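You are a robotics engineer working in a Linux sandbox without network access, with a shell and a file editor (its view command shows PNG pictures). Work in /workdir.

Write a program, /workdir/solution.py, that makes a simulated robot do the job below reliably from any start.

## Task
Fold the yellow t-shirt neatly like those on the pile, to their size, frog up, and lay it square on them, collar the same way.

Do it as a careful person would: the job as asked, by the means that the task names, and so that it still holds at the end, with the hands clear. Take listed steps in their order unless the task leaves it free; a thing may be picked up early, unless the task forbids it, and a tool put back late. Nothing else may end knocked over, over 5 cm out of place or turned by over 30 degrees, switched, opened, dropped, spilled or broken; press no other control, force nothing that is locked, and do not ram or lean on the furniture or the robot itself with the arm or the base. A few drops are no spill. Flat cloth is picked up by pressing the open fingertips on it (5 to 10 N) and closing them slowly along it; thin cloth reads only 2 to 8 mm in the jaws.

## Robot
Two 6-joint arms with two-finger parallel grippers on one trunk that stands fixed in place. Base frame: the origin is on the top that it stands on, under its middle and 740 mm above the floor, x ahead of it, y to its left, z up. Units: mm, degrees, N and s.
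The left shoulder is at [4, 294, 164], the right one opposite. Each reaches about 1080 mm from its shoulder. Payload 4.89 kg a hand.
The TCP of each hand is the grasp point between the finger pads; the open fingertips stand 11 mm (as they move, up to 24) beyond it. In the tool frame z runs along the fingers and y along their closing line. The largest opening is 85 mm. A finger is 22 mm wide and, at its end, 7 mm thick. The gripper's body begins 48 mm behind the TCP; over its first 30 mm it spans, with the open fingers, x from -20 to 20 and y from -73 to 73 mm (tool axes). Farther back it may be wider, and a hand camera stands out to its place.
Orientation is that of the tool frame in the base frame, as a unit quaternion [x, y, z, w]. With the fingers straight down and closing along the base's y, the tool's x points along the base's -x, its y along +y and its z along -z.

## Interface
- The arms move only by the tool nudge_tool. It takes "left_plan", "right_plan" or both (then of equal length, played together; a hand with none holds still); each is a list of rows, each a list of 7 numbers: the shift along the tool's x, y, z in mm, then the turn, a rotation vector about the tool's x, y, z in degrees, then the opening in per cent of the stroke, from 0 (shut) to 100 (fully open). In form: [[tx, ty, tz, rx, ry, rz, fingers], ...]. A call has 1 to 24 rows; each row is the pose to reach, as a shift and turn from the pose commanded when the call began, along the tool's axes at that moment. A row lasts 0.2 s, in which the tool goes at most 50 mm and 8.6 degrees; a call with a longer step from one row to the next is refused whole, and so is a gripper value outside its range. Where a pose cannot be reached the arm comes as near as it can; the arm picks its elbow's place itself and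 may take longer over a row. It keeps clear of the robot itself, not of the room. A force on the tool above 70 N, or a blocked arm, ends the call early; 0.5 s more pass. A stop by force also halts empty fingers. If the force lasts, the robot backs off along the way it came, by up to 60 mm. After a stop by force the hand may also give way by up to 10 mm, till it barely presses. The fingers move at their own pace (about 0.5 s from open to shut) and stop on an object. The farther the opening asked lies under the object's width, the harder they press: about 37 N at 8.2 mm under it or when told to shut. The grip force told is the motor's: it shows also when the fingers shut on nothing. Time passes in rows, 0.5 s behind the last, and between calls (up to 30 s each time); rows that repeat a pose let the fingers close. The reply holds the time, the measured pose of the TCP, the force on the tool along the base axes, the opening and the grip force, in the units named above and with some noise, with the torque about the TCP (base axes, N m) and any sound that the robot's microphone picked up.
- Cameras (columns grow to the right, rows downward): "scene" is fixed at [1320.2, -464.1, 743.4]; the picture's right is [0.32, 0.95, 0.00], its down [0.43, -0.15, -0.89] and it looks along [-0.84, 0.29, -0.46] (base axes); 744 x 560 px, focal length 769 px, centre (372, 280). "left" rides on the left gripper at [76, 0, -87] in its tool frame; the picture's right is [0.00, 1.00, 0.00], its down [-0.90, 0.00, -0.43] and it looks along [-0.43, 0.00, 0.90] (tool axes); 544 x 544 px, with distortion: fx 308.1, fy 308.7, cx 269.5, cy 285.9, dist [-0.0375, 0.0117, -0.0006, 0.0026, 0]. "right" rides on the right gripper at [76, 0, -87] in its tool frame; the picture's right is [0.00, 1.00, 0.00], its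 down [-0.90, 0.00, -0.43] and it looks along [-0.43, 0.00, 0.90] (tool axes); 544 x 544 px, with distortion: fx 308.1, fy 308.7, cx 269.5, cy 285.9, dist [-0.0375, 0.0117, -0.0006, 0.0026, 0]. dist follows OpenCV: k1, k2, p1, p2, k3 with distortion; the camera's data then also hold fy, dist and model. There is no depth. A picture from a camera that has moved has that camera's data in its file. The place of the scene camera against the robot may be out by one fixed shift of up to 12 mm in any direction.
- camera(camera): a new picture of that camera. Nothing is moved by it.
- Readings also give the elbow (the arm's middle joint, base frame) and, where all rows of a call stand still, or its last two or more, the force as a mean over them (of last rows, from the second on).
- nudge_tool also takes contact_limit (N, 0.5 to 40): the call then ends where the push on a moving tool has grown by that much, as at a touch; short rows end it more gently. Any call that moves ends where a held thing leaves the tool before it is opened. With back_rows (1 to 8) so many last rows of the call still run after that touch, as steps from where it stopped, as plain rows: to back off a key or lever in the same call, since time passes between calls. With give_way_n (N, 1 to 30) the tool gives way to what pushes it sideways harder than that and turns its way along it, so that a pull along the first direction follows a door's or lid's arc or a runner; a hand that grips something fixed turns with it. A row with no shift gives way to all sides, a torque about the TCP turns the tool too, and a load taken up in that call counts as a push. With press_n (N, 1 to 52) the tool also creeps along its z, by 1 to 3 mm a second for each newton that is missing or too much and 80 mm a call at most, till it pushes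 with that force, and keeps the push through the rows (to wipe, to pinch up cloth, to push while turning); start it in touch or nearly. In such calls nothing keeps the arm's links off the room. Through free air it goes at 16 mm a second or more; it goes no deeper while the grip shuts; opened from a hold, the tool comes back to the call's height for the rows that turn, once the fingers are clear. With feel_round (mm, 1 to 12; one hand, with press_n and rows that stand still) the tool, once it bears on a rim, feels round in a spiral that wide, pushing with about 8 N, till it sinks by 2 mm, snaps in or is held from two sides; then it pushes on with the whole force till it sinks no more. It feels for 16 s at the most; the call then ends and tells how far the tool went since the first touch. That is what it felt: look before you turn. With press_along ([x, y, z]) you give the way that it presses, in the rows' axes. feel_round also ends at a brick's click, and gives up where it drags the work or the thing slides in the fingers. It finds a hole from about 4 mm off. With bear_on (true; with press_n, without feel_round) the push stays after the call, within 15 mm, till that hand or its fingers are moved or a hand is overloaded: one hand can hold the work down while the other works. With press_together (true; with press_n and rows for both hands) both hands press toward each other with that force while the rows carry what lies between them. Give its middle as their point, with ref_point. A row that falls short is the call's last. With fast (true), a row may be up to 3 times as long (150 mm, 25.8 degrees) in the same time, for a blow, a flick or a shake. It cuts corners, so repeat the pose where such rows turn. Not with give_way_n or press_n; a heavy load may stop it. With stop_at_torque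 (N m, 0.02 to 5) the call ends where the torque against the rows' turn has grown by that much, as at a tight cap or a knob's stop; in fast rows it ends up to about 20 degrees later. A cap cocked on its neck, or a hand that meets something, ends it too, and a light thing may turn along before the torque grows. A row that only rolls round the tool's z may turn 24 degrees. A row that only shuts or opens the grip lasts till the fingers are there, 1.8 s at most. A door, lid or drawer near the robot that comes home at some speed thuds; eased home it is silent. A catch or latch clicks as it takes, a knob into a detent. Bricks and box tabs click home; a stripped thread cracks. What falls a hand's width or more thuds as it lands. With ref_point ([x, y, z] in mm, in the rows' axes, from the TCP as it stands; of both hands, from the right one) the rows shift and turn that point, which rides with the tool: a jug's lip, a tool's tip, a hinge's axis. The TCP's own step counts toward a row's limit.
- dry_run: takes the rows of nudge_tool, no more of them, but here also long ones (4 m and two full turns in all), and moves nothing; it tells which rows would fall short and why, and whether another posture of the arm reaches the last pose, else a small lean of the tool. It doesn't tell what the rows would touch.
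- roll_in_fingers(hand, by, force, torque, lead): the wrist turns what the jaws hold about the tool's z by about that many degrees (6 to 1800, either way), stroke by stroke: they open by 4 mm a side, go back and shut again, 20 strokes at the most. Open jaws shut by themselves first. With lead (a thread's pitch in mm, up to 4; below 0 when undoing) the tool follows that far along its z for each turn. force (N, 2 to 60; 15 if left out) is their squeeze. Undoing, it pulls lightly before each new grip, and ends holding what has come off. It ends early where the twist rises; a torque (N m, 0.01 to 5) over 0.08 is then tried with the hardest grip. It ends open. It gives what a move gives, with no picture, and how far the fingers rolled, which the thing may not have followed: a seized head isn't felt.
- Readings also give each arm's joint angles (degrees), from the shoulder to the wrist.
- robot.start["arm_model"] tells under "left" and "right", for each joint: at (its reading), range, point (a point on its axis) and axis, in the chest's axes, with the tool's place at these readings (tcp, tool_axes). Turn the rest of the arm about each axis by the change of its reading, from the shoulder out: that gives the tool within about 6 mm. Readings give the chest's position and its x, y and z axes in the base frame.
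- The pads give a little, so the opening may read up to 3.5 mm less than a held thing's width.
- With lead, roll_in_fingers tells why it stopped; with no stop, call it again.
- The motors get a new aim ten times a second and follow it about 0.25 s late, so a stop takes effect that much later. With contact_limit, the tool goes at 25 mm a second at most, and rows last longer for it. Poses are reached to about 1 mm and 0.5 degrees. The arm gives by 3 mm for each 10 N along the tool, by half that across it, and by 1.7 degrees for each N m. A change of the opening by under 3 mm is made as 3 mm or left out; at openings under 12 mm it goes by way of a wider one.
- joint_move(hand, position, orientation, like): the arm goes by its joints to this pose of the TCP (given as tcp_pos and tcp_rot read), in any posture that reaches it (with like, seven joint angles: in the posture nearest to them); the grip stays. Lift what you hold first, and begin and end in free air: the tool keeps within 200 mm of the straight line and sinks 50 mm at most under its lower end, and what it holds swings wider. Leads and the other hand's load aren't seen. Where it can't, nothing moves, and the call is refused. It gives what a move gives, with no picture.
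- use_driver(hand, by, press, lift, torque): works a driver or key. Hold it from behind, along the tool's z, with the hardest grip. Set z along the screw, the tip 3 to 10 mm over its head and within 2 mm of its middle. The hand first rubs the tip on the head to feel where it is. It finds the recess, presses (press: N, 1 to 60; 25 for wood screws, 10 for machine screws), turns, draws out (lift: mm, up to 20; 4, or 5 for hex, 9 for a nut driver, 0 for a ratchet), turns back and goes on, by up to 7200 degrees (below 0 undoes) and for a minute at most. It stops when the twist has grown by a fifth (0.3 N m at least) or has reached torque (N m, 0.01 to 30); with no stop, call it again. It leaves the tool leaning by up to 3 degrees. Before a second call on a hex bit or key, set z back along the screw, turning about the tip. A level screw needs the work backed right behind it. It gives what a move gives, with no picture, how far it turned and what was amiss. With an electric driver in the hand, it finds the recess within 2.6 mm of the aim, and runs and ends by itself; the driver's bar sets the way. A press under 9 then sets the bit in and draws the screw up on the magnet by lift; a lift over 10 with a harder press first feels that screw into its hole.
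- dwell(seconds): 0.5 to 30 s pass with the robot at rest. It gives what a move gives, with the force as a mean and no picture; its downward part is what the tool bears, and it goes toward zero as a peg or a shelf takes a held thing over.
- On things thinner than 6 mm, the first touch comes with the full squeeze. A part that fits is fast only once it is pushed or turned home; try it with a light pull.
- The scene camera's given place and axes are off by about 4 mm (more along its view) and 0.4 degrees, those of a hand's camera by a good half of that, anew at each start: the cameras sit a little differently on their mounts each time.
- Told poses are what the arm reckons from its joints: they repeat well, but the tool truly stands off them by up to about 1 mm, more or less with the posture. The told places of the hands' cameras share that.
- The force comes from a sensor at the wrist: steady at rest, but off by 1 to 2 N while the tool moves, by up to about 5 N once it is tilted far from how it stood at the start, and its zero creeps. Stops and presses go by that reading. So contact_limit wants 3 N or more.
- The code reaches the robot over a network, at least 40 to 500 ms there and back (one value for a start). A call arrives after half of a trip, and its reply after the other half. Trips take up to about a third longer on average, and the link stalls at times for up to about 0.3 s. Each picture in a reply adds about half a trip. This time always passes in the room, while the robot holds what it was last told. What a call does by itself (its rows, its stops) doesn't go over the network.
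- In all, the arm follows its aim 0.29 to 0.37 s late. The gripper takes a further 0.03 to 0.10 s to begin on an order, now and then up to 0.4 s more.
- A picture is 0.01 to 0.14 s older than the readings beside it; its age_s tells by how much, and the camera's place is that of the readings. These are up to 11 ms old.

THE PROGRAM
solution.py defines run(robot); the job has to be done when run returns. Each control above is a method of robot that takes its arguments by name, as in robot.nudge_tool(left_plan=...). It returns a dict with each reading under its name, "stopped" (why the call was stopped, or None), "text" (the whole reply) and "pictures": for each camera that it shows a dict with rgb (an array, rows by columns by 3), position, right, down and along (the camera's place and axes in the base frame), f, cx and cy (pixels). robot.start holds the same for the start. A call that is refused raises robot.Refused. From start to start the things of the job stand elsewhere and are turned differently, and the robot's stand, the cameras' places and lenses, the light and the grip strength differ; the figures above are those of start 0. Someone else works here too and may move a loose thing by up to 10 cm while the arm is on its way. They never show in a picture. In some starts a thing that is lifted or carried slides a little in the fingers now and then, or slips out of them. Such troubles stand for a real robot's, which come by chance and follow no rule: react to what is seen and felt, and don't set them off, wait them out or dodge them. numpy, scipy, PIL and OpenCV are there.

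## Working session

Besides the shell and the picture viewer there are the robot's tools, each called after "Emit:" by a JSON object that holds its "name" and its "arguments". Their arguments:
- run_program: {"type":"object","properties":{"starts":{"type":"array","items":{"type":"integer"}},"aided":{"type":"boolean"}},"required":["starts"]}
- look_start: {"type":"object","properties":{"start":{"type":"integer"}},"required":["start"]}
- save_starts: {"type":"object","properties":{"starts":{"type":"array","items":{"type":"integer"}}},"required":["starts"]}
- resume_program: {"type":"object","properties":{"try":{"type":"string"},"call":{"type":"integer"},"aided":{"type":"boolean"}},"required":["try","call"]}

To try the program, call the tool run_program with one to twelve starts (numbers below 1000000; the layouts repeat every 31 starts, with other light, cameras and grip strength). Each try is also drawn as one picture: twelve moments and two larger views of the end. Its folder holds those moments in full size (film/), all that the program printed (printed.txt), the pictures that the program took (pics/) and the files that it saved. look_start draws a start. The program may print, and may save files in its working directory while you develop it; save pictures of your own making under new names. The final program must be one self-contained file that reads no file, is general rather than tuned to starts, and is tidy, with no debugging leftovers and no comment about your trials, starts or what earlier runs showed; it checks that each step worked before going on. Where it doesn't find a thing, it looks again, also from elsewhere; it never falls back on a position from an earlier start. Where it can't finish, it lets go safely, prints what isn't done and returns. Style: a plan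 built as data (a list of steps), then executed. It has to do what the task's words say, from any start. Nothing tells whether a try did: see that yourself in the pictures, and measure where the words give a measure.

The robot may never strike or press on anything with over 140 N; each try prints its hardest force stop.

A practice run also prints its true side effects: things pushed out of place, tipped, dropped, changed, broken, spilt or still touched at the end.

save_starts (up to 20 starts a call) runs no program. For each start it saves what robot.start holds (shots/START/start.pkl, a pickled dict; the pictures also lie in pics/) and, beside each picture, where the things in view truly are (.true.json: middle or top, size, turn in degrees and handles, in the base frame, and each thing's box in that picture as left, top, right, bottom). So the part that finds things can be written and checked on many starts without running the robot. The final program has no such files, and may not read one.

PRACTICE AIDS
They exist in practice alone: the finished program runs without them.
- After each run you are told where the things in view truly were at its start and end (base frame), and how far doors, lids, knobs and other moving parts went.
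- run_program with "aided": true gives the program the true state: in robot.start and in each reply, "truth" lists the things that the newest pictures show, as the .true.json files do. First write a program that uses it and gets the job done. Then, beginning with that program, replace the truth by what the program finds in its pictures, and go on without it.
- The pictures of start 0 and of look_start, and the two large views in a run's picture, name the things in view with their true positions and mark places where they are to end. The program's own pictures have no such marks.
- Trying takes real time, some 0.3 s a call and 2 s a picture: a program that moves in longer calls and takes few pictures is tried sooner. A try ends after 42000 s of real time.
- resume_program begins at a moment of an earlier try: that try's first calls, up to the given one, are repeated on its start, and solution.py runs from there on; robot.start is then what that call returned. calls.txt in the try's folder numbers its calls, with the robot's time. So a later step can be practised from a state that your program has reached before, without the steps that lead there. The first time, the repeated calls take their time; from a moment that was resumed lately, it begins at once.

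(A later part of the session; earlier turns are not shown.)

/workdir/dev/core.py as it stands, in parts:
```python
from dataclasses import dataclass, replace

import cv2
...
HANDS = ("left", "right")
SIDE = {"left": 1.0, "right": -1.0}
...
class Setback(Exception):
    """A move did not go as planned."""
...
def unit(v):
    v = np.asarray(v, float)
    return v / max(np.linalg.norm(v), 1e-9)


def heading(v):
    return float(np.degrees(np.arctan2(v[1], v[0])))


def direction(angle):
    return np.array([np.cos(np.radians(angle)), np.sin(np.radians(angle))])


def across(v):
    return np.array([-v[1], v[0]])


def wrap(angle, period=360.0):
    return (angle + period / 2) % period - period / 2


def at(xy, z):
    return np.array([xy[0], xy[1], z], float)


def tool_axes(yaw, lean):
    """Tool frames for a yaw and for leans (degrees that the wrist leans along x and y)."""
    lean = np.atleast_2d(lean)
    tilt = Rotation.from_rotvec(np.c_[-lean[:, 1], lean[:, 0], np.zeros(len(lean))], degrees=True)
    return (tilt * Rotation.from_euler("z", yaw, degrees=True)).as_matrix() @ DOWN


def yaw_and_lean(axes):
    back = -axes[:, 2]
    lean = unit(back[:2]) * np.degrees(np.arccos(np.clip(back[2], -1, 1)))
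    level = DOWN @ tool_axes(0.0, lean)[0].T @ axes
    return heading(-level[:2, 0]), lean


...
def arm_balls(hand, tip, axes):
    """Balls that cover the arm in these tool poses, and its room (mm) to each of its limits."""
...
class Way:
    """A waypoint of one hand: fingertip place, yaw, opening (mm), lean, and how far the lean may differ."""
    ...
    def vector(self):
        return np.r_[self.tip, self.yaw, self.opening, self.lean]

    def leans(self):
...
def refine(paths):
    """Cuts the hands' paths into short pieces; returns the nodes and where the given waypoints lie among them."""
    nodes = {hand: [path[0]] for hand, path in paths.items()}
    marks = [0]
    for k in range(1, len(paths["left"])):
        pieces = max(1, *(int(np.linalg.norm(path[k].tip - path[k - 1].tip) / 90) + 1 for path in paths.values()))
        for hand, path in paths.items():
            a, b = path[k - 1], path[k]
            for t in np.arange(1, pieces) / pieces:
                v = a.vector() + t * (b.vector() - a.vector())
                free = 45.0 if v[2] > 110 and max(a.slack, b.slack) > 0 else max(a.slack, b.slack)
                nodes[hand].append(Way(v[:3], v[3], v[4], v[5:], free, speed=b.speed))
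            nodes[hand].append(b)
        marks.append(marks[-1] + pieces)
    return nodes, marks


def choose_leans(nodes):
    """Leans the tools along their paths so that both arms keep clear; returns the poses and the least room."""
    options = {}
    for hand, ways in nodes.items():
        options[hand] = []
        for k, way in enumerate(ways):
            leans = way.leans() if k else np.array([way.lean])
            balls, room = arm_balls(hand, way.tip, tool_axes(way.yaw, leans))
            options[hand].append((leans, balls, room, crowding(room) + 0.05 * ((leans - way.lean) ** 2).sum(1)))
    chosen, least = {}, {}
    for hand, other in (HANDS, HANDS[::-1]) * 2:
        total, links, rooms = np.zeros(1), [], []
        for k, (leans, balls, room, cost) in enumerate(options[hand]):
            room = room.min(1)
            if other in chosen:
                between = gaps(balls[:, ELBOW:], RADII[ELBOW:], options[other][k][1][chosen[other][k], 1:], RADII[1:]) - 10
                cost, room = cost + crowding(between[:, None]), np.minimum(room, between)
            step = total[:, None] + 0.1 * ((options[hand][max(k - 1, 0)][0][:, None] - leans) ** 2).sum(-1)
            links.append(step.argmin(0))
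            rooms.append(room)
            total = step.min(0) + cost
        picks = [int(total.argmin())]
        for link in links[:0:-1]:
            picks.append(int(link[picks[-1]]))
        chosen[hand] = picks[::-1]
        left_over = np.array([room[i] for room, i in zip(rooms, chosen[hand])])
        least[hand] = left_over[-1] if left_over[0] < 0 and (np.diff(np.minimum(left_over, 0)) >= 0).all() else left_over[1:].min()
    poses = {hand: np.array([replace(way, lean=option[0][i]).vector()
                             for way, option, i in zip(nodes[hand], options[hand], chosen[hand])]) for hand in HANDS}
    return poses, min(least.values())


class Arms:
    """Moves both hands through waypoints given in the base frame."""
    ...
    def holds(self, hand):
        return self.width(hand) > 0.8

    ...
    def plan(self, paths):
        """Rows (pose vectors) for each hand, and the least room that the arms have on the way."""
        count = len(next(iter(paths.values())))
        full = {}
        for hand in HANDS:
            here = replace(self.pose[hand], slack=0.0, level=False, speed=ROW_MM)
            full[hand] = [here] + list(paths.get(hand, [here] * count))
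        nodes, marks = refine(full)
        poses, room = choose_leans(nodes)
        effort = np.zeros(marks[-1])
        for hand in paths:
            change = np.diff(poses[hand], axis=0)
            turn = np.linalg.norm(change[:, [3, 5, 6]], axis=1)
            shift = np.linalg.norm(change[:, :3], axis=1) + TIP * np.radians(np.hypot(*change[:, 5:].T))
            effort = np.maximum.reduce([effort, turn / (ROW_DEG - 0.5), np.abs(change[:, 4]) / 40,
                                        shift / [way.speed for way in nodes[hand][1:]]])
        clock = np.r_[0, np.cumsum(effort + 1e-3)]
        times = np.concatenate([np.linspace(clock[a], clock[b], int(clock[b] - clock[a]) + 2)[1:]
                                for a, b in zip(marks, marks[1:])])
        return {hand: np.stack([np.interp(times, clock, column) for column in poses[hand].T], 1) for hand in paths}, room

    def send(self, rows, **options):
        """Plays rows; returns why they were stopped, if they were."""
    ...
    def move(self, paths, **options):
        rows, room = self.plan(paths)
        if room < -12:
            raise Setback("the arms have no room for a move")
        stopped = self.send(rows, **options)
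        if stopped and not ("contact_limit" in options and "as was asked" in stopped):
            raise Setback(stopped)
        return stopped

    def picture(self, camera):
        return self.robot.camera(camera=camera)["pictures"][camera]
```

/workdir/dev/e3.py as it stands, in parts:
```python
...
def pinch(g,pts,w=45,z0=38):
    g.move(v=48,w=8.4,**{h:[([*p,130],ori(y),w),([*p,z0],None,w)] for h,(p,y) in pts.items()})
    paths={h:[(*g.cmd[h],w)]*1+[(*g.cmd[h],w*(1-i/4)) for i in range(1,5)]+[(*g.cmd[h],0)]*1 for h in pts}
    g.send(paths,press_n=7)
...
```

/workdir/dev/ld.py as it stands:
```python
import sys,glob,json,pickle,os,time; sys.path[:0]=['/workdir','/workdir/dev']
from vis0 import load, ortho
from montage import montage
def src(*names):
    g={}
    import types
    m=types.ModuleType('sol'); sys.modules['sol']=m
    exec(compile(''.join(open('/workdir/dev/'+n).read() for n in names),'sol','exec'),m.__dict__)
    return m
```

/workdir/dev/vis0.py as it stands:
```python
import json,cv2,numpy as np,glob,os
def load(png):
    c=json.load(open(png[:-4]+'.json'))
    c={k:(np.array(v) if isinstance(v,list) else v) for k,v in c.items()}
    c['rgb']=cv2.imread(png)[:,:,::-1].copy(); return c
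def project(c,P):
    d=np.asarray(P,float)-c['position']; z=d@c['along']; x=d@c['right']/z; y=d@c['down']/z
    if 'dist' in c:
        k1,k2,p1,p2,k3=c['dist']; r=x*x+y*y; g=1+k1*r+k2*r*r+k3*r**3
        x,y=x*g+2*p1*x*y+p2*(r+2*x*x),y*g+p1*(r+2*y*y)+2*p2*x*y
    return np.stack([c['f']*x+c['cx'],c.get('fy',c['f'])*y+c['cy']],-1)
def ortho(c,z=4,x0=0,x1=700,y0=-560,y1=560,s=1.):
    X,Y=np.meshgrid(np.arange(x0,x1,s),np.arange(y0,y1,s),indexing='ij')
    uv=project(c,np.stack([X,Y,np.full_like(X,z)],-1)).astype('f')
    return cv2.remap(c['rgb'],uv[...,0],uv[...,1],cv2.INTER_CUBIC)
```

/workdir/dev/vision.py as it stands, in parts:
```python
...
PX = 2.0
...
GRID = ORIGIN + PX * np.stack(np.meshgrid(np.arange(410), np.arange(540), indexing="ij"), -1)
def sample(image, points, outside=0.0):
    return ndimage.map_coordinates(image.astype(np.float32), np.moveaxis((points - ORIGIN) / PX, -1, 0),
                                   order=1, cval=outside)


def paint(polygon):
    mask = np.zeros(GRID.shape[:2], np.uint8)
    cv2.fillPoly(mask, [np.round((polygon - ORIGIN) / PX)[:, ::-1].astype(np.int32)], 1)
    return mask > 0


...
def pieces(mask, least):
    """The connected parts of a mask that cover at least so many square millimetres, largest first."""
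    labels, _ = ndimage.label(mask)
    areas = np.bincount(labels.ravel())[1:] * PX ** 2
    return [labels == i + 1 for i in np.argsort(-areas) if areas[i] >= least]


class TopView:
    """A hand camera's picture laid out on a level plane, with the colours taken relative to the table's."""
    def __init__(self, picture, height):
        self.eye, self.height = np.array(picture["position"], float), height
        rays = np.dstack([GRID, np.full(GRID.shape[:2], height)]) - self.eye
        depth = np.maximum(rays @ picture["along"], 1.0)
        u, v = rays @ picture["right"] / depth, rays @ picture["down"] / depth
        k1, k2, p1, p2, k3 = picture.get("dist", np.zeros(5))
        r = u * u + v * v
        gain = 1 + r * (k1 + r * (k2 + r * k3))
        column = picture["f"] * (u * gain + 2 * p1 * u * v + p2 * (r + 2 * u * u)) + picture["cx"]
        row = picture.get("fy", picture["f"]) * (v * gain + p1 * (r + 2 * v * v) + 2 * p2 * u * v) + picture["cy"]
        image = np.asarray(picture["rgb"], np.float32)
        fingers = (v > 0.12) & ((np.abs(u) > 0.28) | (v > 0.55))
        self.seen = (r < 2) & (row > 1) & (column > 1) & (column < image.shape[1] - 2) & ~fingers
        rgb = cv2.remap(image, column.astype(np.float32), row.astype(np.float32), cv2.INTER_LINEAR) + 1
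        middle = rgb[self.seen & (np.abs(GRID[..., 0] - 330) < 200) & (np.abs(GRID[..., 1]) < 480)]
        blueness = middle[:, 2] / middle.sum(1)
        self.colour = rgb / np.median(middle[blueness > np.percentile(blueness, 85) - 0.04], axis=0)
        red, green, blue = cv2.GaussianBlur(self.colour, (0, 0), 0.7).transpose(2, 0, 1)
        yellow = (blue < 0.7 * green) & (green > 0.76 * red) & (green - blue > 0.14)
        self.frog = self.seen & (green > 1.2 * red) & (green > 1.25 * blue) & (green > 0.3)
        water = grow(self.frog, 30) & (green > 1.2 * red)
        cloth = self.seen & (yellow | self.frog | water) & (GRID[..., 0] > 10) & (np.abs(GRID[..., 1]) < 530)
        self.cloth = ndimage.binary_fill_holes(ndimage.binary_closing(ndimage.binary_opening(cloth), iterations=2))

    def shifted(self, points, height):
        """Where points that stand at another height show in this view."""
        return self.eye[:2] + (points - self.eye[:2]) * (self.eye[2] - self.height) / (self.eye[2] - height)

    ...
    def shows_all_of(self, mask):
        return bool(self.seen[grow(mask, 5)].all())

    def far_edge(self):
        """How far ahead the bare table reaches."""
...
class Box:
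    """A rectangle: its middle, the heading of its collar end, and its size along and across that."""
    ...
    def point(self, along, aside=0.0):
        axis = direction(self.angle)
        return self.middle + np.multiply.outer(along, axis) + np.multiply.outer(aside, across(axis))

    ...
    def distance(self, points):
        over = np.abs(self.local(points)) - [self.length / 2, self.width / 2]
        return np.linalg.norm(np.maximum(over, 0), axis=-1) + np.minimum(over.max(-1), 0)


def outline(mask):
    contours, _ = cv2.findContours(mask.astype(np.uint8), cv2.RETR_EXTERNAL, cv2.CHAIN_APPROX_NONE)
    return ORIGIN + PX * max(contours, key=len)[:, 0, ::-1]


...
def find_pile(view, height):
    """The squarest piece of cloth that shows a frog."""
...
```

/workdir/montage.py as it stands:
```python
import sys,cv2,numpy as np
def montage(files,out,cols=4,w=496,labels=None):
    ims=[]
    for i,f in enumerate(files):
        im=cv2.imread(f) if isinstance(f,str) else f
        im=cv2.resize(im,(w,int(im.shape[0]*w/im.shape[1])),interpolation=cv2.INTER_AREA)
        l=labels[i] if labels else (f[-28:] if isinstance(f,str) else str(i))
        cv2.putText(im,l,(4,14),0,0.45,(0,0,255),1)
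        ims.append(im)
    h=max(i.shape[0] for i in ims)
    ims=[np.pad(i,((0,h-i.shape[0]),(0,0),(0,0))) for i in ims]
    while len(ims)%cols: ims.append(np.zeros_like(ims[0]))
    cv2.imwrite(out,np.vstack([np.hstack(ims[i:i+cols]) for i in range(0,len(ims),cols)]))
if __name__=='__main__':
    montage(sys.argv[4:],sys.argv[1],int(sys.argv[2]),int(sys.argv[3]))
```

View /workdir/view/a.png

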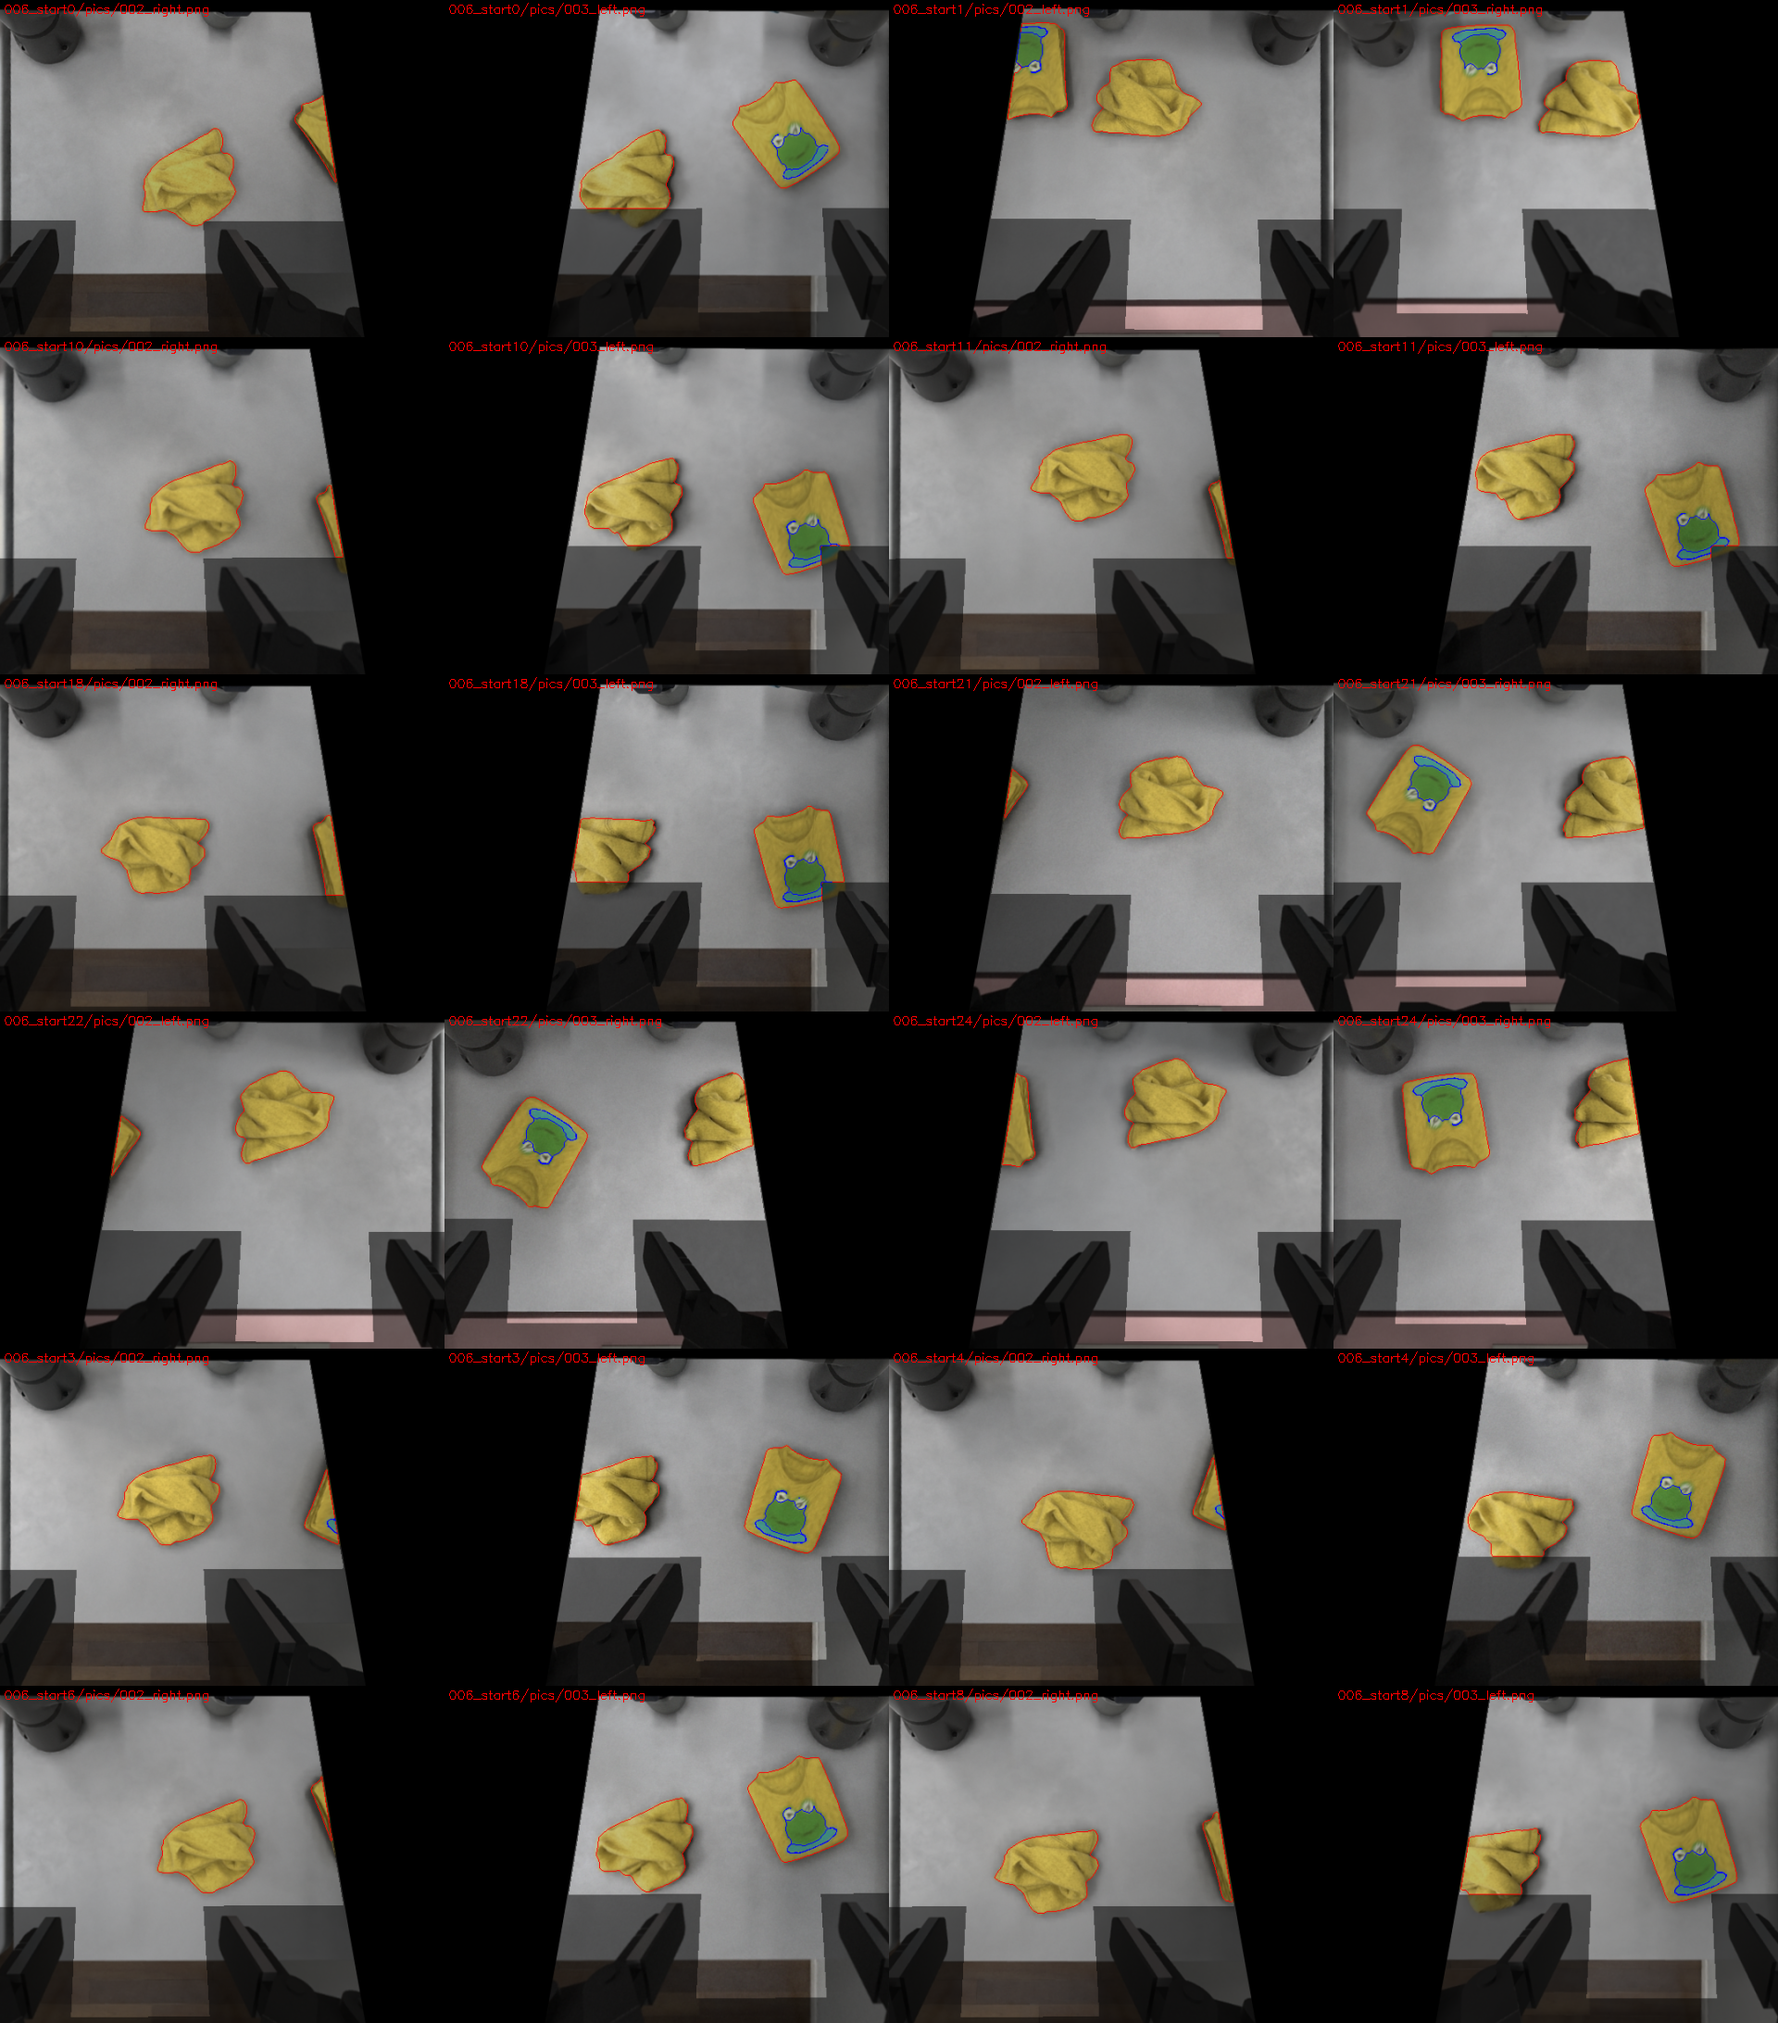

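```bash
cd /workdir; python3 - <<'E'
import re
s=open('dev/core.py').read()
s=s.replace('''returns the poses and the least room."""''','''returns the poses, the least room and the cost."""''')
s=s.replace("chosen, least = {}, {}","chosen, least, costs = {}, {}, {}")
s=s.replace("        picks = [int(total.argmin())]\n","        picks, costs[hand] = [int(total.argmin())], total.min()\n")
s=s.replace("return poses, min(least.values())","return poses, min(least.values()), sum(costs.values())")
s=s.replace('''"""Rows (pose vectors) for each hand, and the least room that the arms have on the way."""''','''"""Rows (pose vectors) for each hand, the least room that the arms have on the way, and how awkward it is."""''')
s=s.replace("poses, room = choose_leans(nodes)","poses, room, cost = choose_leans(nodes)")
s=s.replace('''        return {hand: np.stack([np.interp(times, clock, column) for column in poses[hand].T], 1) for hand in paths}, room
''','''        rows = {hand: np.stack([np.interp(times, clock, column) for column in poses[hand].T], 1) for hand in paths}
        return rows, room, cost + 10 * len(times)
''')
s=s.replace("rows, room = self.plan(paths)","rows, room, _ = self.plan(paths)")
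open('dev/core.py','w').write(s)
s=open('dev/vision.py').read()
s=s.replace("r = u * u + v * v","r = np.minimum(u * u + v * v, 2)")
s=s.replace("fingers = (v > 0.12) & ((np.abs(u) > 0.28) | (v > 0.55))","fingers = (v > 0.55) | (v > 0.125) & (np.abs(u) > 0.3) & (np.abs(u) < 0.3 + 1.6 * v)")
open('dev/vision.py','w').write(s)
E
cat > /tmp/t.py <<'E'
import sys; sys.path.insert(0,'/workdir/dev')
from ld import *
import numpy as np, cv2
np.set_printoptions(precision=0,suppress=True,linewidth=220)
S=src('core.py','vision.py')
# least lean per hand at table level for closing along y (lean along x only) and closing along x (lean along y only)
for name,yaws in (('close y',(0,180,-180)),('close x',(90,-90)),('close 45',(-45,135)),('close 135',(45,-135))):
    print(name,'(left arm) rows x, cols y')
    ys=np.arange(-400,451,50); print('    ',ys)
    for x in range(100,701,50):
        row=[]
        for y in ys:
            best=99
            for yaw in yaws:
                w=S.Way(np.array([x,y,5.]),yaw,40,level=True); L=w.leans()
                b,r=S.arm_balls('left',w.tip,S.tool_axes(yaw,L)); ok=r.min(1)>0
                if ok.any(): best=min(best,np.hypot(*L[ok].T).min())
            row.append(best)
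        print(x,' '.join('%4d'%v for v in row))
E
python3 /tmp/t.py
```

```text
close y (left arm) rows x, cols y
     [-400 -350 -300 -250 -200 -150 -100  -50    0   50  100  150  200  250  300  350  400  450]
100    0    0    0    0    0    0    0   10   20   10    0   15   25   99   99   99   99   99
150    0    0    0    0    0    0    0    0    0    0    0    0   15   30   40   30   25   25
200    0    0    0    0    0    0    0    0    0    0    0    0    0    5   25   10   15   15
250    0    0    0    0    0    0    0    0    0    0    0    0    0    0    5    5    5    5
300    0    0    0    0    0    0    0    0    0    0    0    0    0    0    0    0    0   99
350    0    0    0    0    0    0    0    0    0    0    0    0    0    0    0    0    0   99
400    0    0    0    0    0    0    0    0    0    0    0    0    0    0    0    0   10   99
450    5    0    0    0    0    0    0    0    0    0    0    0    0    0    0    0   25   99
500   15    0    0    0    0    0    0    0    0    0    0    0    0    0    0    0   99   99
550   25    5    0    0    0    0    0    0    0    0    0    0    0    0    0    0   99   99
600   35   15    0    0    0    0    0    0    0    0    0    0    0    0    0    0   99   99
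650   99   25   10    0    0    0    0    0    0    0    0    0    0    0    0    0   99   99
700   99   40   20   10    0    0    0    0    0    0    0    0    0    0    0    0   99   99
close x (left arm) rows x, cols y
     [-400 -350 -300 -250 -200 -150 -100  -50    0   50  100  150  200  250  300  350  400  450]
100    0    0    0    0    0    0    0   30   99   99    0   10   20   30   40   45   99   99
150    0    0    0    0    0    0    0    0   30    0    0    0   15   25   35   40   99   99
200    0    0    0    0    0    0    0    0    0    0    0    0    0    0   10   25   45   99
250    0    0    0    0    0    0    0    0    0    0    0    0    0    0    0   10   30   99
300    0    0    0    0    0    0    0    0    0    0    0    0    0    0    0    0    0    5
350    0    0    0    0    0    0    0    0    0    0    0    0    0    0    0    0    0   15
400    0    0    0    0    0    0    0    0    0    0    0    0    0    0    0    0    5   15
450    5    0    0    0    0    0    0    0    0    0    0    0    0    0    0    0    5   20
500   10    0    0    0    0    0    0    0    0    0    0    0    0    0    0    0   10   20
550   15    5    0    0    0    0    0    0    0    0    0    0    0    0    0    0   10   20
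600   20   10    0    0    0    0    0    0    0    0    0    0    0    0    0    0   10   20
650   30   20   10    0    0    0    0    0    0    0    0    0    0    0    0    0   10   20
700   45   30   20   10    0    0    0    0    0    0    0    0    0    0    0    0   10   20
close 45 (left arm) rows x, cols y
     [-400 -350 -300 -250 -200 -150 -100  -50    0   50  100  150  200  250  300  350  400  450]
100    0    0    0    0    0    0    0   15   30   99   15   10   20   30   35   30   99   99
150    0    0    0    0    0    0    0    0    0    0    0    0   15   20   15   20   30   99
200    0    0    0    0    0    0    0    0    0    0    0    0    0    0    5   15   20   25
250    0    0    0    0    0    0    0    0    0    0    0    0    0    0    0    5   10   10
300    0    0    0    0    0    0    0    0    0    0    0    0    0    0    0    0    0   10
350    0    0    0    0    0    0    0    0    0    0    0    0    0    0    0    0    0   25
400    0    0    0    0    0    0    0    0    0    0    0    0    0    0    0    0    5   25
450    5    0    0    0    0    0    0    0    0    0    0    0    0    0    0    0   10   25
500    5    0    0    0    0    0    0    0    0    0    0    0    0    0    0    0   10   30
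550   15    5    0    0    0    0    0    0    0    0    0    0    0    0    0    0   10   30
600   20   10    0    0    0    0    0    0    0    0    0    0    0    0    0    0   15   30
650   25   15    5    0    0    0    0    0    0    0    0    0    0    0    0    0   15   30
700   35   25   15    5    0    0    0    0    0    0    0    0    0    0    0    0   15   30
close 135 (left arm) rows x, cols y
     [-400 -350 -300 -250 -200 -150 -100  -50    0   50  100  150  200  250  300  350  400  450]
100    0    0    0    0    0    0   15   99   30   15    0   10   25   35   45   99   99   99
150    0    0    0    0    0    0    0    0    0    0    0    0   15   35   45   99   99   99
200    0    0    0    0    0    0    0    0    0    0    0    0    0    0   45   99   99   99
250    0    0    0    0    0    0    0    0    0    0    0    0    0    0    0    5   99   99
300    0    0    0    0    0    0    0    0    0    0    0    0    0    0    0    0    0    5
350    0    0    0    0    0    0    0    0    0    0    0    0    0    0    0    0    0   10
400    0    0    0    0    0    0    0    0    0    0    0    0    0    0    0    0    5   20
450    5    0    0    0    0    0    0    0    0    0    0    0    0    0    0    0   10   20
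500   20    0    0    0    0    0    0    0    0    0    0    0    0    0    0    0   10   25
550   99    5    0    0    0    0    0    0    0    0    0    0    0    0    0    0   10   25
600   99   99    0    0    0    0    0    0    0    0    0    0    0    0    0    0   10   30
650   99   99   99    0    0    0    0    0    0    0    0    0    0    0    0    0   15   30
700   99   99   99   99    0    0    0    0    0    0    0    0    0    0    0    0   15   30
```

```bash
cd /workdir; python3 - <<'E'
s=open('dev/core.py').read()
s=s.replace("from dataclasses import dataclass, replace\n","import itertools\nfrom dataclasses import dataclass, replace\n")
s=s.replace('''        pieces = max(1, *(int(np.linalg.norm(path[k].tip - path[k - 1].tip) / 90) + 1 for path in paths.values()))
''','''        pieces = 1 + int(max(max(np.linalg.norm(path[k].tip - path[k - 1].tip) / 90, abs(path[k].yaw - path[k - 1].yaw) / 28)
                             for path in paths.values()))
''').replace("pieces","count") if False else s
s=s.replace('''        pieces = max(1, *(int(np.linalg.norm(path[k].tip - path[k - 1].tip) / 90) + 1 for path in paths.values()))
''','''        steps = [np.abs(path[k].vector() - path[k - 1].vector()) for path in paths.values()]
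        parts = 1 + int(max(max(np.linalg.norm(step[:3]) / 90, step[3] / 28) for step in steps))
''').replace("np.arange(1, pieces) / pieces","np.arange(1, parts) / parts").replace("marks[-1] + pieces","marks[-1] + parts").replace("into short pieces","into short parts")
open('dev/core.py','w').write(s)
E
cat > dev/handle.py <<'E'


# ---------------------------------------------------------------- handling cloth

PRESS = 7.0


@dataclass
class Grip:
    """One hand's part in a carry: where it pinches, the heading of its closing line, and where it goes from there.

    The yaws of the route count from the yaw of the pinch."""
    spot: np.ndarray
    closing: float
    route: list
    opening: float = 38.0
    top: float = 7.0
    lean: tuple = (0.0, 0.0)

    def approach(self, yaw):
        return [Way(at(self.spot, self.top + rise), yaw, self.opening, self.lean, level=True) for rise in (60, 0)]

    def onward(self, yaw):
        return [replace(way, yaw=way.yaw + yaw) for way in self.route]


def assign(arms, choices, parking):
    """Picks among sets of grips, the hands for them and the hands' yaws what suits the arms best."""
    options = []
    for grips in choices:
        for hands in itertools.permutations(HANDS, len(grips)):
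            spans = [np.linalg.norm(grip.spot - [60, 420 * SIDE[hand]]) for hand, grip in zip(hands, grips)]
            for yaws in itertools.product(*([wrap(grip.closing - 90), wrap(grip.closing + 90)] for grip in grips)):
                paths = {hand: grip.approach(yaw) + grip.onward(yaw) for hand, grip, yaw in zip(hands, grips, yaws)}
                count = len(paths[hands[0]])
                _, room, cost = arms.plan({hand: paths.get(hand, [parking[hand]] * count) for hand in HANDS})
                options.append((cost + 0.1 * sum(spans), room, dict(zip(hands, zip(grips, yaws)))))
    return min(options, key=lambda option: option[0])
E
cat > /tmp/t.py <<'E'
import sys; sys.path.insert(0,'/workdir/dev')
from ld import *
import numpy as np, cv2
np.set_printoptions(precision=0,suppress=True,linewidth=220)
S=src('core.py','vision.py','handle.py')
class R: start=pickle.load(open('shots/0/start.pkl','rb'))
A=S.Arms(R())
A.pose={'right':S.Way(np.array([470,-170,470.]),0,85,(11,0)),'left':S.Way(np.array([400,280,400.]),0,85,(10,0))}
def side(b,sg):
    G=[]
    for al,a in ((-200,122),(95,200)):
        n=S.across(S.direction(b.angle))*sg
        r=a-92
        G.append(S.Grip(b.point(al,sg*a),S.heading(n),[S.Way(S.at(b.point(al,sg*92),r+10),0,0),S.Way(S.at(b.point(al,sg*(92-r)),14),0,0,-n*30,slack=28)]))
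    return [G]
for mid,ang in (((390,-200),0),((410,-200),0),((410,-190),-20),((410,-190),20),((410,-130),-20),((400,-200),180),((400,-150),200)):
    b=S.Box(np.array(mid,float),ang,445,290)
    for sg in (1,-1):
        t0=time.time(); c,room,ch=S.assign(A,side(b,sg),None)
        print(mid,ang,sg,'cost %.0f room %.0f'%(c,room),{h:(g.spot,round(y)) for h,(g,y) in ch.items()},'%.1fs'%(time.time()-t0))
E
python3 /tmp/t.py 2>&1 | tail -20
```

```text
Traceback (most recent call last):
  File "/tmp/t.py", line 19, in <module>
    t0=time.time(); c,room,ch=S.assign(A,side(b,sg),None)
                              ~~~~~~~~^^^^^^^^^^^^^^^^^^^
  File "sol", line 465, in assign
TypeError: 'NoneType' object is not subscriptable
```

```bash
cd /workdir; sed -i 's/side(b,sg),None)/side(b,sg),A.pose)/' /tmp/t.py; python3 /tmp/t.py 2>&1 | tail -20
```

```text
(390, -200) 0 1 cost 376 room 13 {'right': (array([190., -78.]), 0), 'left': (array([485.,   0.]), 0)} 0.8s
(390, -200) 0 -1 cost 1787 room -8 {'right': (array([ 190., -322.]), -180), 'left': (array([ 485., -400.]), -180)} 0.8s
(410, -200) 0 1 cost 368 room 13 {'right': (array([210., -78.]), 0), 'left': (array([505.,   0.]), 0)} 0.8s
(410, -200) 0 -1 cost 1443 room -2 {'right': (array([ 210., -322.]), -180), 'left': (array([ 505., -400.]), -180)} 0.9s
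(410, -190) -20 1 cost 365 room 23 {'left': (array([264.,  -7.]), -20), 'right': (array([568., -35.]), -20)} 0.7s
(410, -190) -20 -1 cost 604 room 8 {'right': (array([ 180., -236.]), -20), 'left': (array([ 431., -410.]), -20)} 0.9s
(410, -190) 20 1 cost 415 room 11 {'right': (array([ 180., -144.]), 20), 'left': (array([431.,  30.]), 20)} 0.8s
(410, -190) 20 -1 cost 472 room 12 {'left': (array([ 264., -373.]), 20), 'right': (array([ 568., -345.]), 20)} 1.1s
(410, -130) -20 1 cost 363 room 17 {'left': (array([264.,  53.]), -20), 'right': (array([568.,  25.]), -20)} 0.8s
(410, -130) -20 -1 cost 387 room 12 {'left': (array([ 180., -176.]), -20), 'right': (array([ 431., -350.]), -20)} 0.9s
(400, -200) 180 1 cost 456 room 10 {'right': (array([ 600., -322.]), 0), 'left': (array([ 305., -400.]), 0)} 0.9s
(400, -200) 180 -1 cost 362 room 17 {'right': (array([600., -78.]), 0), 'left': (array([305.,   0.]), 0)} 0.8s
(400, -150) 200 1 cost 410 room 12 {'left': (array([ 630., -196.]), 20), 'right': (array([ 379., -370.]), 20)} 0.9s
(400, -150) 200 -1 cost 372 room 14 {'left': (array([546.,  33.]), 20), 'right': (array([242.,   5.]), 20)} 0.7s
```

```bash
cd /workdir; cat >> dev/vision.py <<'E'


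def tip_grip(mask, tip, depth=30.0):
    """Where to pinch a tip of the cloth, and the heading in which that tip points."""
    points = GRID[mask]
    apart = np.linalg.norm(points - tip, axis=1)
    return points[apart < depth].mean(0), heading(tip - points[apart < 2 * depth].mean(0))


def farthest_pair(mask):
    rim = outline(mask)
    i, j = np.unravel_index(np.linalg.norm(rim[:, None] - rim, axis=-1).argmax(), (len(rim), len(rim)))
    return rim[i], rim[j]


def find_body(mask):
    """The shirt's body, from two square corners at the ends of a straight hem; None where they do not show."""
    rim = outline(mask)
    off_rim = PX * np.abs(ndimage.distance_transform_edt(mask) - ndimage.distance_transform_edt(~mask))
    steps = np.linspace(0, 1, 16)[:, None]
    found = []
    for angle in range(0, 360, 4):
        a, b = (rim[(rim @ direction(angle + turn)).argmax()] for turn in (135, -135))
        width, axis = np.linalg.norm(a - b), across(unit(b - a))
        if 240 < width < 330:
            probes = np.concatenate([a + steps * (b - a), a + steps * 150 * axis, b + steps * 150 * axis])
            length = ((rim - a) @ axis).max()
            found.append((sample(off_rim, probes, 30).mean(), Box((a + b + axis * length) / 2, heading(axis), length, width)))
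    found = sorted((entry for entry in found if entry[0] < 11), key=lambda entry: entry[0])
    return found[0][1] if found else None
E
cat > dev/job.py <<'E'


# ---------------------------------------------------------------- the job

def note(*text):
    pass


def eye_over(xy, height, tilt=12.0):
    """The hand's pose that puts its camera over a place."""
    return Way(at(xy, height) - tool_axes(0.0, (tilt, 0.0))[0] @ [76, 0, -87 - TIP], 0.0, STROKE, (tilt, 0.0), slack=15)


class Job:
    variant = 0

    def __init__(self, robot):
        self.arms = Arms(robot)
        self.pile = self.view = self.shirt = None
        self.edge = 550.0
        self.side = 1.0
        self.laid = None

    # ---- looking

    @property
    def near(self):
        return HANDS[int(self.side > 0)]

    @property
    def far(self):
        return HANDS[int(self.side < 0)]

    def parking(self):
        x, y = self.pile.middle
        return {self.near: eye_over((425, -170 * self.side), 600),
                self.far: eye_over((np.clip(x + 20, 290, 440), self.side * np.clip(abs(y), 270, 320)), 520)}

    def survey(self):
        for x, y in ((400, 240), (320, 300), (470, 180)):
            self.arms.move({hand: [eye_over((x, y * SIDE[hand]), 560)] for hand in HANDS})
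            views = [TopView(self.arms.picture(hand), 4.0) for hand in HANDS]
            piles = [pile for pile in (find_pile(view, 42.0) for view in views) if pile]
            if piles:
                self.pile, self.pile_frog = piles[0]
                self.side = np.sign(self.pile.middle[1])
                self.edge = min(view.far_edge() for view in views)
                note("pile", self.pile, "edge", self.edge)
                return True
        return False

    def off_pile(self, view):
        corners = self.pile.corners(8)
        shape = np.concatenate([view.shifted(corners, z) for z in (0, self.pile.height)])
        return view.cloth & ~paint(cv2.convexHull(shape.astype(np.float32))[:, 0])

    def look(self):
        poses = self.parking()
        for _ in range(3):
            self.arms.move({hand: [pose] for hand, pose in poses.items()})
            found = find_pile(TopView(self.arms.picture(self.far), 4.0), self.pile.height)
            if found:
                self.pile, self.pile_frog = found
            self.view = TopView(self.arms.picture(self.near), 4.0)
            parts = pieces(ndimage.binary_opening(self.off_pile(self.view), iterations=2), 4000)
            self.shirt = parts[0] if parts else None
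            if parts and self.view.shows_all_of(self.shirt):
                break
            x, y = GRID[self.shirt].mean(0) if parts else (330, 0)
            poses[self.near] = eye_over((np.clip(x + 70, 300, 500), -self.side * np.clip(-self.side * y, 20, 300)), 610)
        if self.shirt is None:
            raise Setback("the shirt is not in sight")

    # ---- room on the table

    def place_for(self, shape, angle, spread, x_wanted):
        """The pose near this heading in which a shape (points along and across it) lies best on the free table."""
        options = []
        middles = np.stack(np.meshgrid(np.arange(250, 500, 10), -self.side * np.arange(0, 320, 10)), -1).reshape(-1, 1, 2)
        for turn in np.arange(-spread, spread + 1, 5):
            points = middles + Box(np.zeros(2), angle + turn, 0, 0).point(*shape.T)
            x, y = points[..., 0], np.abs(points[..., 1])
            over = [35 - self.pile.distance(points), x - self.edge + 15, (y - 420) / 2,
                    (200 - np.hypot(x - 60, y - 420)) / 2, (150 - np.hypot(x, y)) / 2]
            cost = sum(np.maximum(part, 0).max(1) ** 2 for part in over) + 0.5 * turn ** 2
            cost += 0.01 * middles[:, 0, 1] ** 2 + 0.03 * (middles[:, 0, 0] - x_wanted) ** 2
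            options.append((cost.min(), middles[cost.argmin(), 0].astype(float), angle + turn))
        return min(options, key=lambda option: option[0])[1:]

    # ---- carrying

    def take(self, choices):
        """Pinches the best of these sets of grips; returns each hand's route."""
        parking = self.parking()
        cost, room, chosen = assign(self.arms, choices, parking)
        note("take cost %.0f room %.0f" % (cost, room), {h: (g.spot, round(y)) for h, (g, y) in chosen.items()})
        self.arms.move({hand: chosen[hand][0].approach(chosen[hand][1]) if hand in chosen else [parking[hand]] * 2
                        for hand in HANDS})
        self.pinch(chosen)
        if not all(self.arms.holds(hand) for hand in chosen):
            raise Setback("a pinch came up empty")
        return {hand: grip.onward(yaw) for hand, (grip, yaw) in chosen.items()}

    def pinch(self, hands):
        def rows(shares, creep):
            ways = [self.arms.pose[hand] for hand in hands]
            return {hand: np.array([replace(way, tip=way.tip + at(direction(way.yaw), 0) * creep * (k + 1), opening=way.opening * share).vector()
                                    for k, share in enumerate(shares)]) for hand, way in zip(hands, ways)}
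        mode = self.variant % 3
        if mode == 0:
            self.arms.send(rows([1, 1], 0), press_n=PRESS)
            self.arms.send(rows([0.75, 0.5, 0.25, 0], 0.4))
        elif mode == 1:
            self.arms.send(rows([1, 1, 1, 0.75, 0.5, 0.25, 0], 0.4), press_n=PRESS)
        else:
            self.arms.send(rows([1, 0], 0), press_n=PRESS)

    def let_go(self):
        ways = {hand: self.arms.pose[hand] for hand in HANDS}
        low = {hand: replace(way, tip=at(way.tip, min(way.tip[2], 80)), slack=45) if way.opening < 10 else way for hand, way in ways.items()}
        self.arms.move({hand: [way, replace(way, opening=60), replace(way, tip=at(way.tip, max(way.tip[2], 130)), opening=60)]
                        for hand, way in low.items()})

    @staticmethod
    def laying(end, travel, length, turn, drag):
        """The route that hangs cloth of this length up, lays it down so that it trails behind a place, and lets go."""
        places = [(-length - drag, length + 20), (-length - drag + 45, length - 20), (-55, 40)]
        route = [Way(at(end + travel * back, z), turn, 0.0) for back, z in places]
        return route + [Way(at(end, 6), turn, 0.0, slack=35), Way(at(end + travel * 8, 7), turn, 30.0, slack=35),
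                        Way(at(end + travel * 25, 70), turn, 30.0)]

    def lay_by_one(self, tip):
        spot, pointing = tip_grip(self.shirt, tip)
        shape = np.array([[-210, 0], [-150, 80], [-150, -80], [0, 90], [0, -90], [200, 0]])
        middle, angle = self.place_for(shape, -90 * self.side, 30, 400)
        travel = direction(angle)
        turn = np.clip(wrap(angle - pointing, 180), -45, 45)
        route = [Way(at(spot, 200), 0.0, 0.0)] + self.laying(middle + 200 * travel, travel, 440, turn, 10)
        route[1].tip[2] += 40
        self.arms.move(self.take([[Grip(spot, pointing + 90, route, top=14)]]))
        self.laid = None

    def lay_by_two(self, spots, closings, end, travel, length, widest, top):
        span = np.linalg.norm(spots[0] - spots[1])
        choices = []
        for sign in (1, -1):
            aside = sign * across(travel)
            turn = wrap(heading(aside) - heading(spots[0] - spots[1]))
            if abs(turn) < 115:
                choices.append([Grip(spot, closing, [Way(at(spot, 110), 0.0, 0.0)]
                                     + self.laying(end + aside * half, travel, length, turn, 50), top=top)
                                for spot, closing, half in zip(spots, closings, (span / 2, -span / 2))])
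        routes = self.take(choices)
        self.arms.move({hand: route[:2] for hand, route in routes.items()})
        outward = unit(routes["left"][1].tip - routes["right"][1].tip)
        if widest > span + 6:
            self.arms.move({hand: [replace(self.arms.pose[hand], slack=0, speed=5,
                                           tip=route[1].tip + SIDE[hand] * outward * (widest - span) / 2)]
                            for hand, route in routes.items()}, contact_limit=3.5)
        gained = np.linalg.norm(self.arms.pose["left"].tip - self.arms.pose["right"].tip) - 4 - span
        note("span", span, "gained", gained)
        self.arms.picture("scene")
        self.arms.move({hand: [replace(way, tip=way.tip + SIDE[hand] * outward * gained / 2) for way in route[2:]]
                        for hand, route in routes.items()})
        self.laid = (end, travel)

    def lay_by_ends(self, tips):
        spots, pointings = zip(*(tip_grip(self.shirt, tip) for tip in tips))
        shape = np.array([[165, 220], [165, -220], [60, 200], [60, -200], [0, 145], [0, -145], [-80, 145], [-80, -145], [-165, 145], [-165, -145]])
        middle, angle = self.place_for(shape, 0.0, 20, 420)
        travel = direction(angle)
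        self.lay_by_two(spots, [pointing + 90 for pointing in pointings], middle + 165 * travel, travel, 330, 430, 12)

    def lay_by_hem(self, body):
        mode = self.variant // 3 % 2
        inset = (24, 16) if mode == 0 else (18, 18)
        spots = [body.point(-body.length / 2 + inset[0], sign * (body.width / 2 - inset[1])) for sign in (1, -1)]
        closings = [body.angle, body.angle] if mode == 0 else [body.angle + 45, body.angle - 45]
        half = np.array([[-222, 145], [-130, 145], [-40, 145], [40, 195], [112, 225], [167, 135], [222, 55]])
        collar = 0.0 if abs(wrap(self.pile.angle)) > 90 else 180.0
        middle, angle = self.place_for(np.r_[half, half * [1, -1]], collar, 25, 395 if collar == 0 else 410)
        travel = -direction(angle)
        self.lay_by_two(spots, closings, middle + 205 * travel, travel, 425, 275, 7)

    def spread(self):
        for _ in range(5):
            self.look()
            body = find_body(self.shirt)
            ends = farthest_pair(self.shirt)
            note("body", body, "ends", ends, "area", self.shirt.sum() * PX ** 2, "frog", (self.view.frog & self.shirt).sum() * PX ** 2)
            if body and body.length > 405:
                self.body = body
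                return True
            try:
                if body:
                    self.lay_by_hem(body)
                elif self.laid:
                    rim = outline(self.shirt)
                    deepest = rim[(rim @ self.laid[1]).argmin()]
                    self.lay_by_ends((deepest, rim[np.linalg.norm(rim - deepest, axis=1).argmax()]))
                elif np.linalg.norm(ends[0] - ends[1]) > 340:
                    self.lay_by_ends(ends)
                else:
                    rim = outline(self.shirt)
                    self.lay_by_one(rim[np.linalg.norm(rim - GRID[self.shirt].mean(0), axis=1).argmax()])
            except Setback as setback:
                note("setback", setback)
                self.laid = None
                self.let_go()
        return False
E
cat > dev/devwrap.py <<'E'


import time, json
np.set_printoptions(precision=1, suppress=True, linewidth=200)
def note(*a):
    with open('log.txt','a') as f: print(*a,file=f)
class Logged:
    def __init__(s,robot): s.r=robot; s.start=robot.start; s.Refused=robot.Refused; s.n=0; s.t=robot.start.get('t',0)
    def nudge_tool(s,**kw):
        t0=time.time(); s.n+=1; o=s.r.nudge_tool(**kw)
        hs=[h for h in HANDS if h+'_plan' in kw]
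        note(f"#{s.n} t={o['t']:.1f} (+{o['t']-s.t:.1f}) real={time.time()-t0:.0f} rows={len(kw[hs[0]+'_plan'])}",{k:v for k,v in kw.items() if not k.endswith('plan')} or '',o['stopped'] or '')
        s.t=o['t']
        for h in hs:
            ax=Rotation.from_quat(o[h+'_tcp_rot']).as_matrix(); y,l=yaw_and_lean(ax)
            note(f"      {h} tip {np.array(o[h+'_tcp_pos'])+TIP*ax[:,2]} yaw {y:.0f} lean {l} F {o[h+'_force']} w {o[h+'_gripper_width']} gf {o[h+'_finger_force']}")
        return o
    def camera(s,**kw):
        s.n+=1; o=s.r.camera(**kw)
        tr=[x for x in o.get('truth',[]) or [] if x['name']=='yellow t-shirt']
        note(f"#{s.n} pic {kw['camera']}",json.dumps({k:v for k,v in tr[0].items() if k in('own_corners','lies_open','neck','top_z')}) if tr else '')
        return o
def which(robot):
    k=np.r_[robot.start['left_tcp_pos'],robot.start['right_tcp_pos']]
    return min(KEYS,key=lambda n:np.abs(k-KEYS[n]).sum())
E
python3 - <<'E'
import pickle,numpy as np
K={}
for n in range(31):
    s=pickle.load(open(f'/workdir/shots/{n}/start.pkl','rb')); K[n]=[round(float(v),1) for v in list(s['left_tcp_pos'])+list(s['right_tcp_pos'])]
open('/workdir/dev/keys.py','w').write('KEYS='+repr(K)+'\n')
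print(K)
E
cat > dev/r1.py <<'E'
def run(robot):
    n=which(robot); note('start',n,time.time())
    job=Job(Logged(robot)); job.variant=[0,1,3,5,6,10,15,18,21,22,26,27].index(n)
    note('variant',job.variant)
    try:
        job.survey(); print(job.spread())
        job.arms.picture('scene')
    except (Setback,robot.Refused) as e:
        note('END',repr(e)); print('END',repr(e))
    note('wall',time.time())
E
```

```text
{0: [601.1, 35.0, 290.5, 598.9, -434.0, 290.7], 1: [424.3, 485.1, 337.5, 474.7, -6.7, 340.4], 2: [531.4, 463.0, 362.6, 559.8, -39.0, 276.3], 3: [556.5, 67.9, 317.3, 470.1, -305.1, 342.5], 4: [463.9, 100.5, 359.7, 492.9, -344.8, 354.3], 5: [474.9, 11.6, 297.0, 555.8, -434.1, 357.1], 6: [554.0, 86.7, 334.8, 519.1, -480.5, 345.8], 7: [474.0, -5.6, 294.8, 518.8, -556.1, 361.6], 8: [560.0, 34.0, 316.8, 568.9, -378.7, 313.0], 9: [552.5, 96.1, 304.6, 609.3, -414.6, 332.9], 10: [557.4, 62.3, 287.4, 533.2, -451.3, 337.9], 11: [546.8, 124.5, 256.8, 571.7, -489.1, 302.3], 12: [554.2, 527.8, 340.9, 473.3, 39.4, 307.0], 13: [557.8, 53.7, 292.4, 599.9, -433.8, 316.3], 14: [556.4, 70.5, 307.5, 461.8, -392.3, 355.6], 15: [504.2, 466.7, 294.3, 560.6, -20.4, 325.2], 16: [462.1, 569.5, 289.8, 388.2, 21.9, 342.9], 17: [465.6, 392.2, 309.1, 561.1, -11.0, 320.1], 18: [584.2, 127.8, 297.2, 580.7, -530.6, 320.6], 19: [560.2, 25.7, 313.7, 567.6, -551.7, 281.2], 20: [387.6, -19.6, 354.8, 608.3, -512.2, 272.3], 21: [511.9, 499.1, 328.9, 473.7, 26.4, 276.3], 22: [545.6, 497.9, 364.1, 473.9, 26.0, 318.8], 23: [474.3, 20.2, 275.7, 501.5, -348.1, 353.0], 24: [482.4, 460.1, 358.1, 560.4, -33.0, 314.7], 25: [547.0, 124.2, 321.6, 454.1, -329.9, 339.3], 26: [474.7, -8.8, 257.6, 468.3, -377.0, 333.3], 27: [559.5, 42.3, 274.1, 566.0, -425.4, 332.5], 28: [558.9, 51.1, 289.3, 541.9, -328.0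, 313.9], 29: [475.4, 416.7, 285.9, 474.6, 18.3, 280.9], 30: [450.4, 408.1, 309.8, 386.8, 32.7, 355.6]}
```

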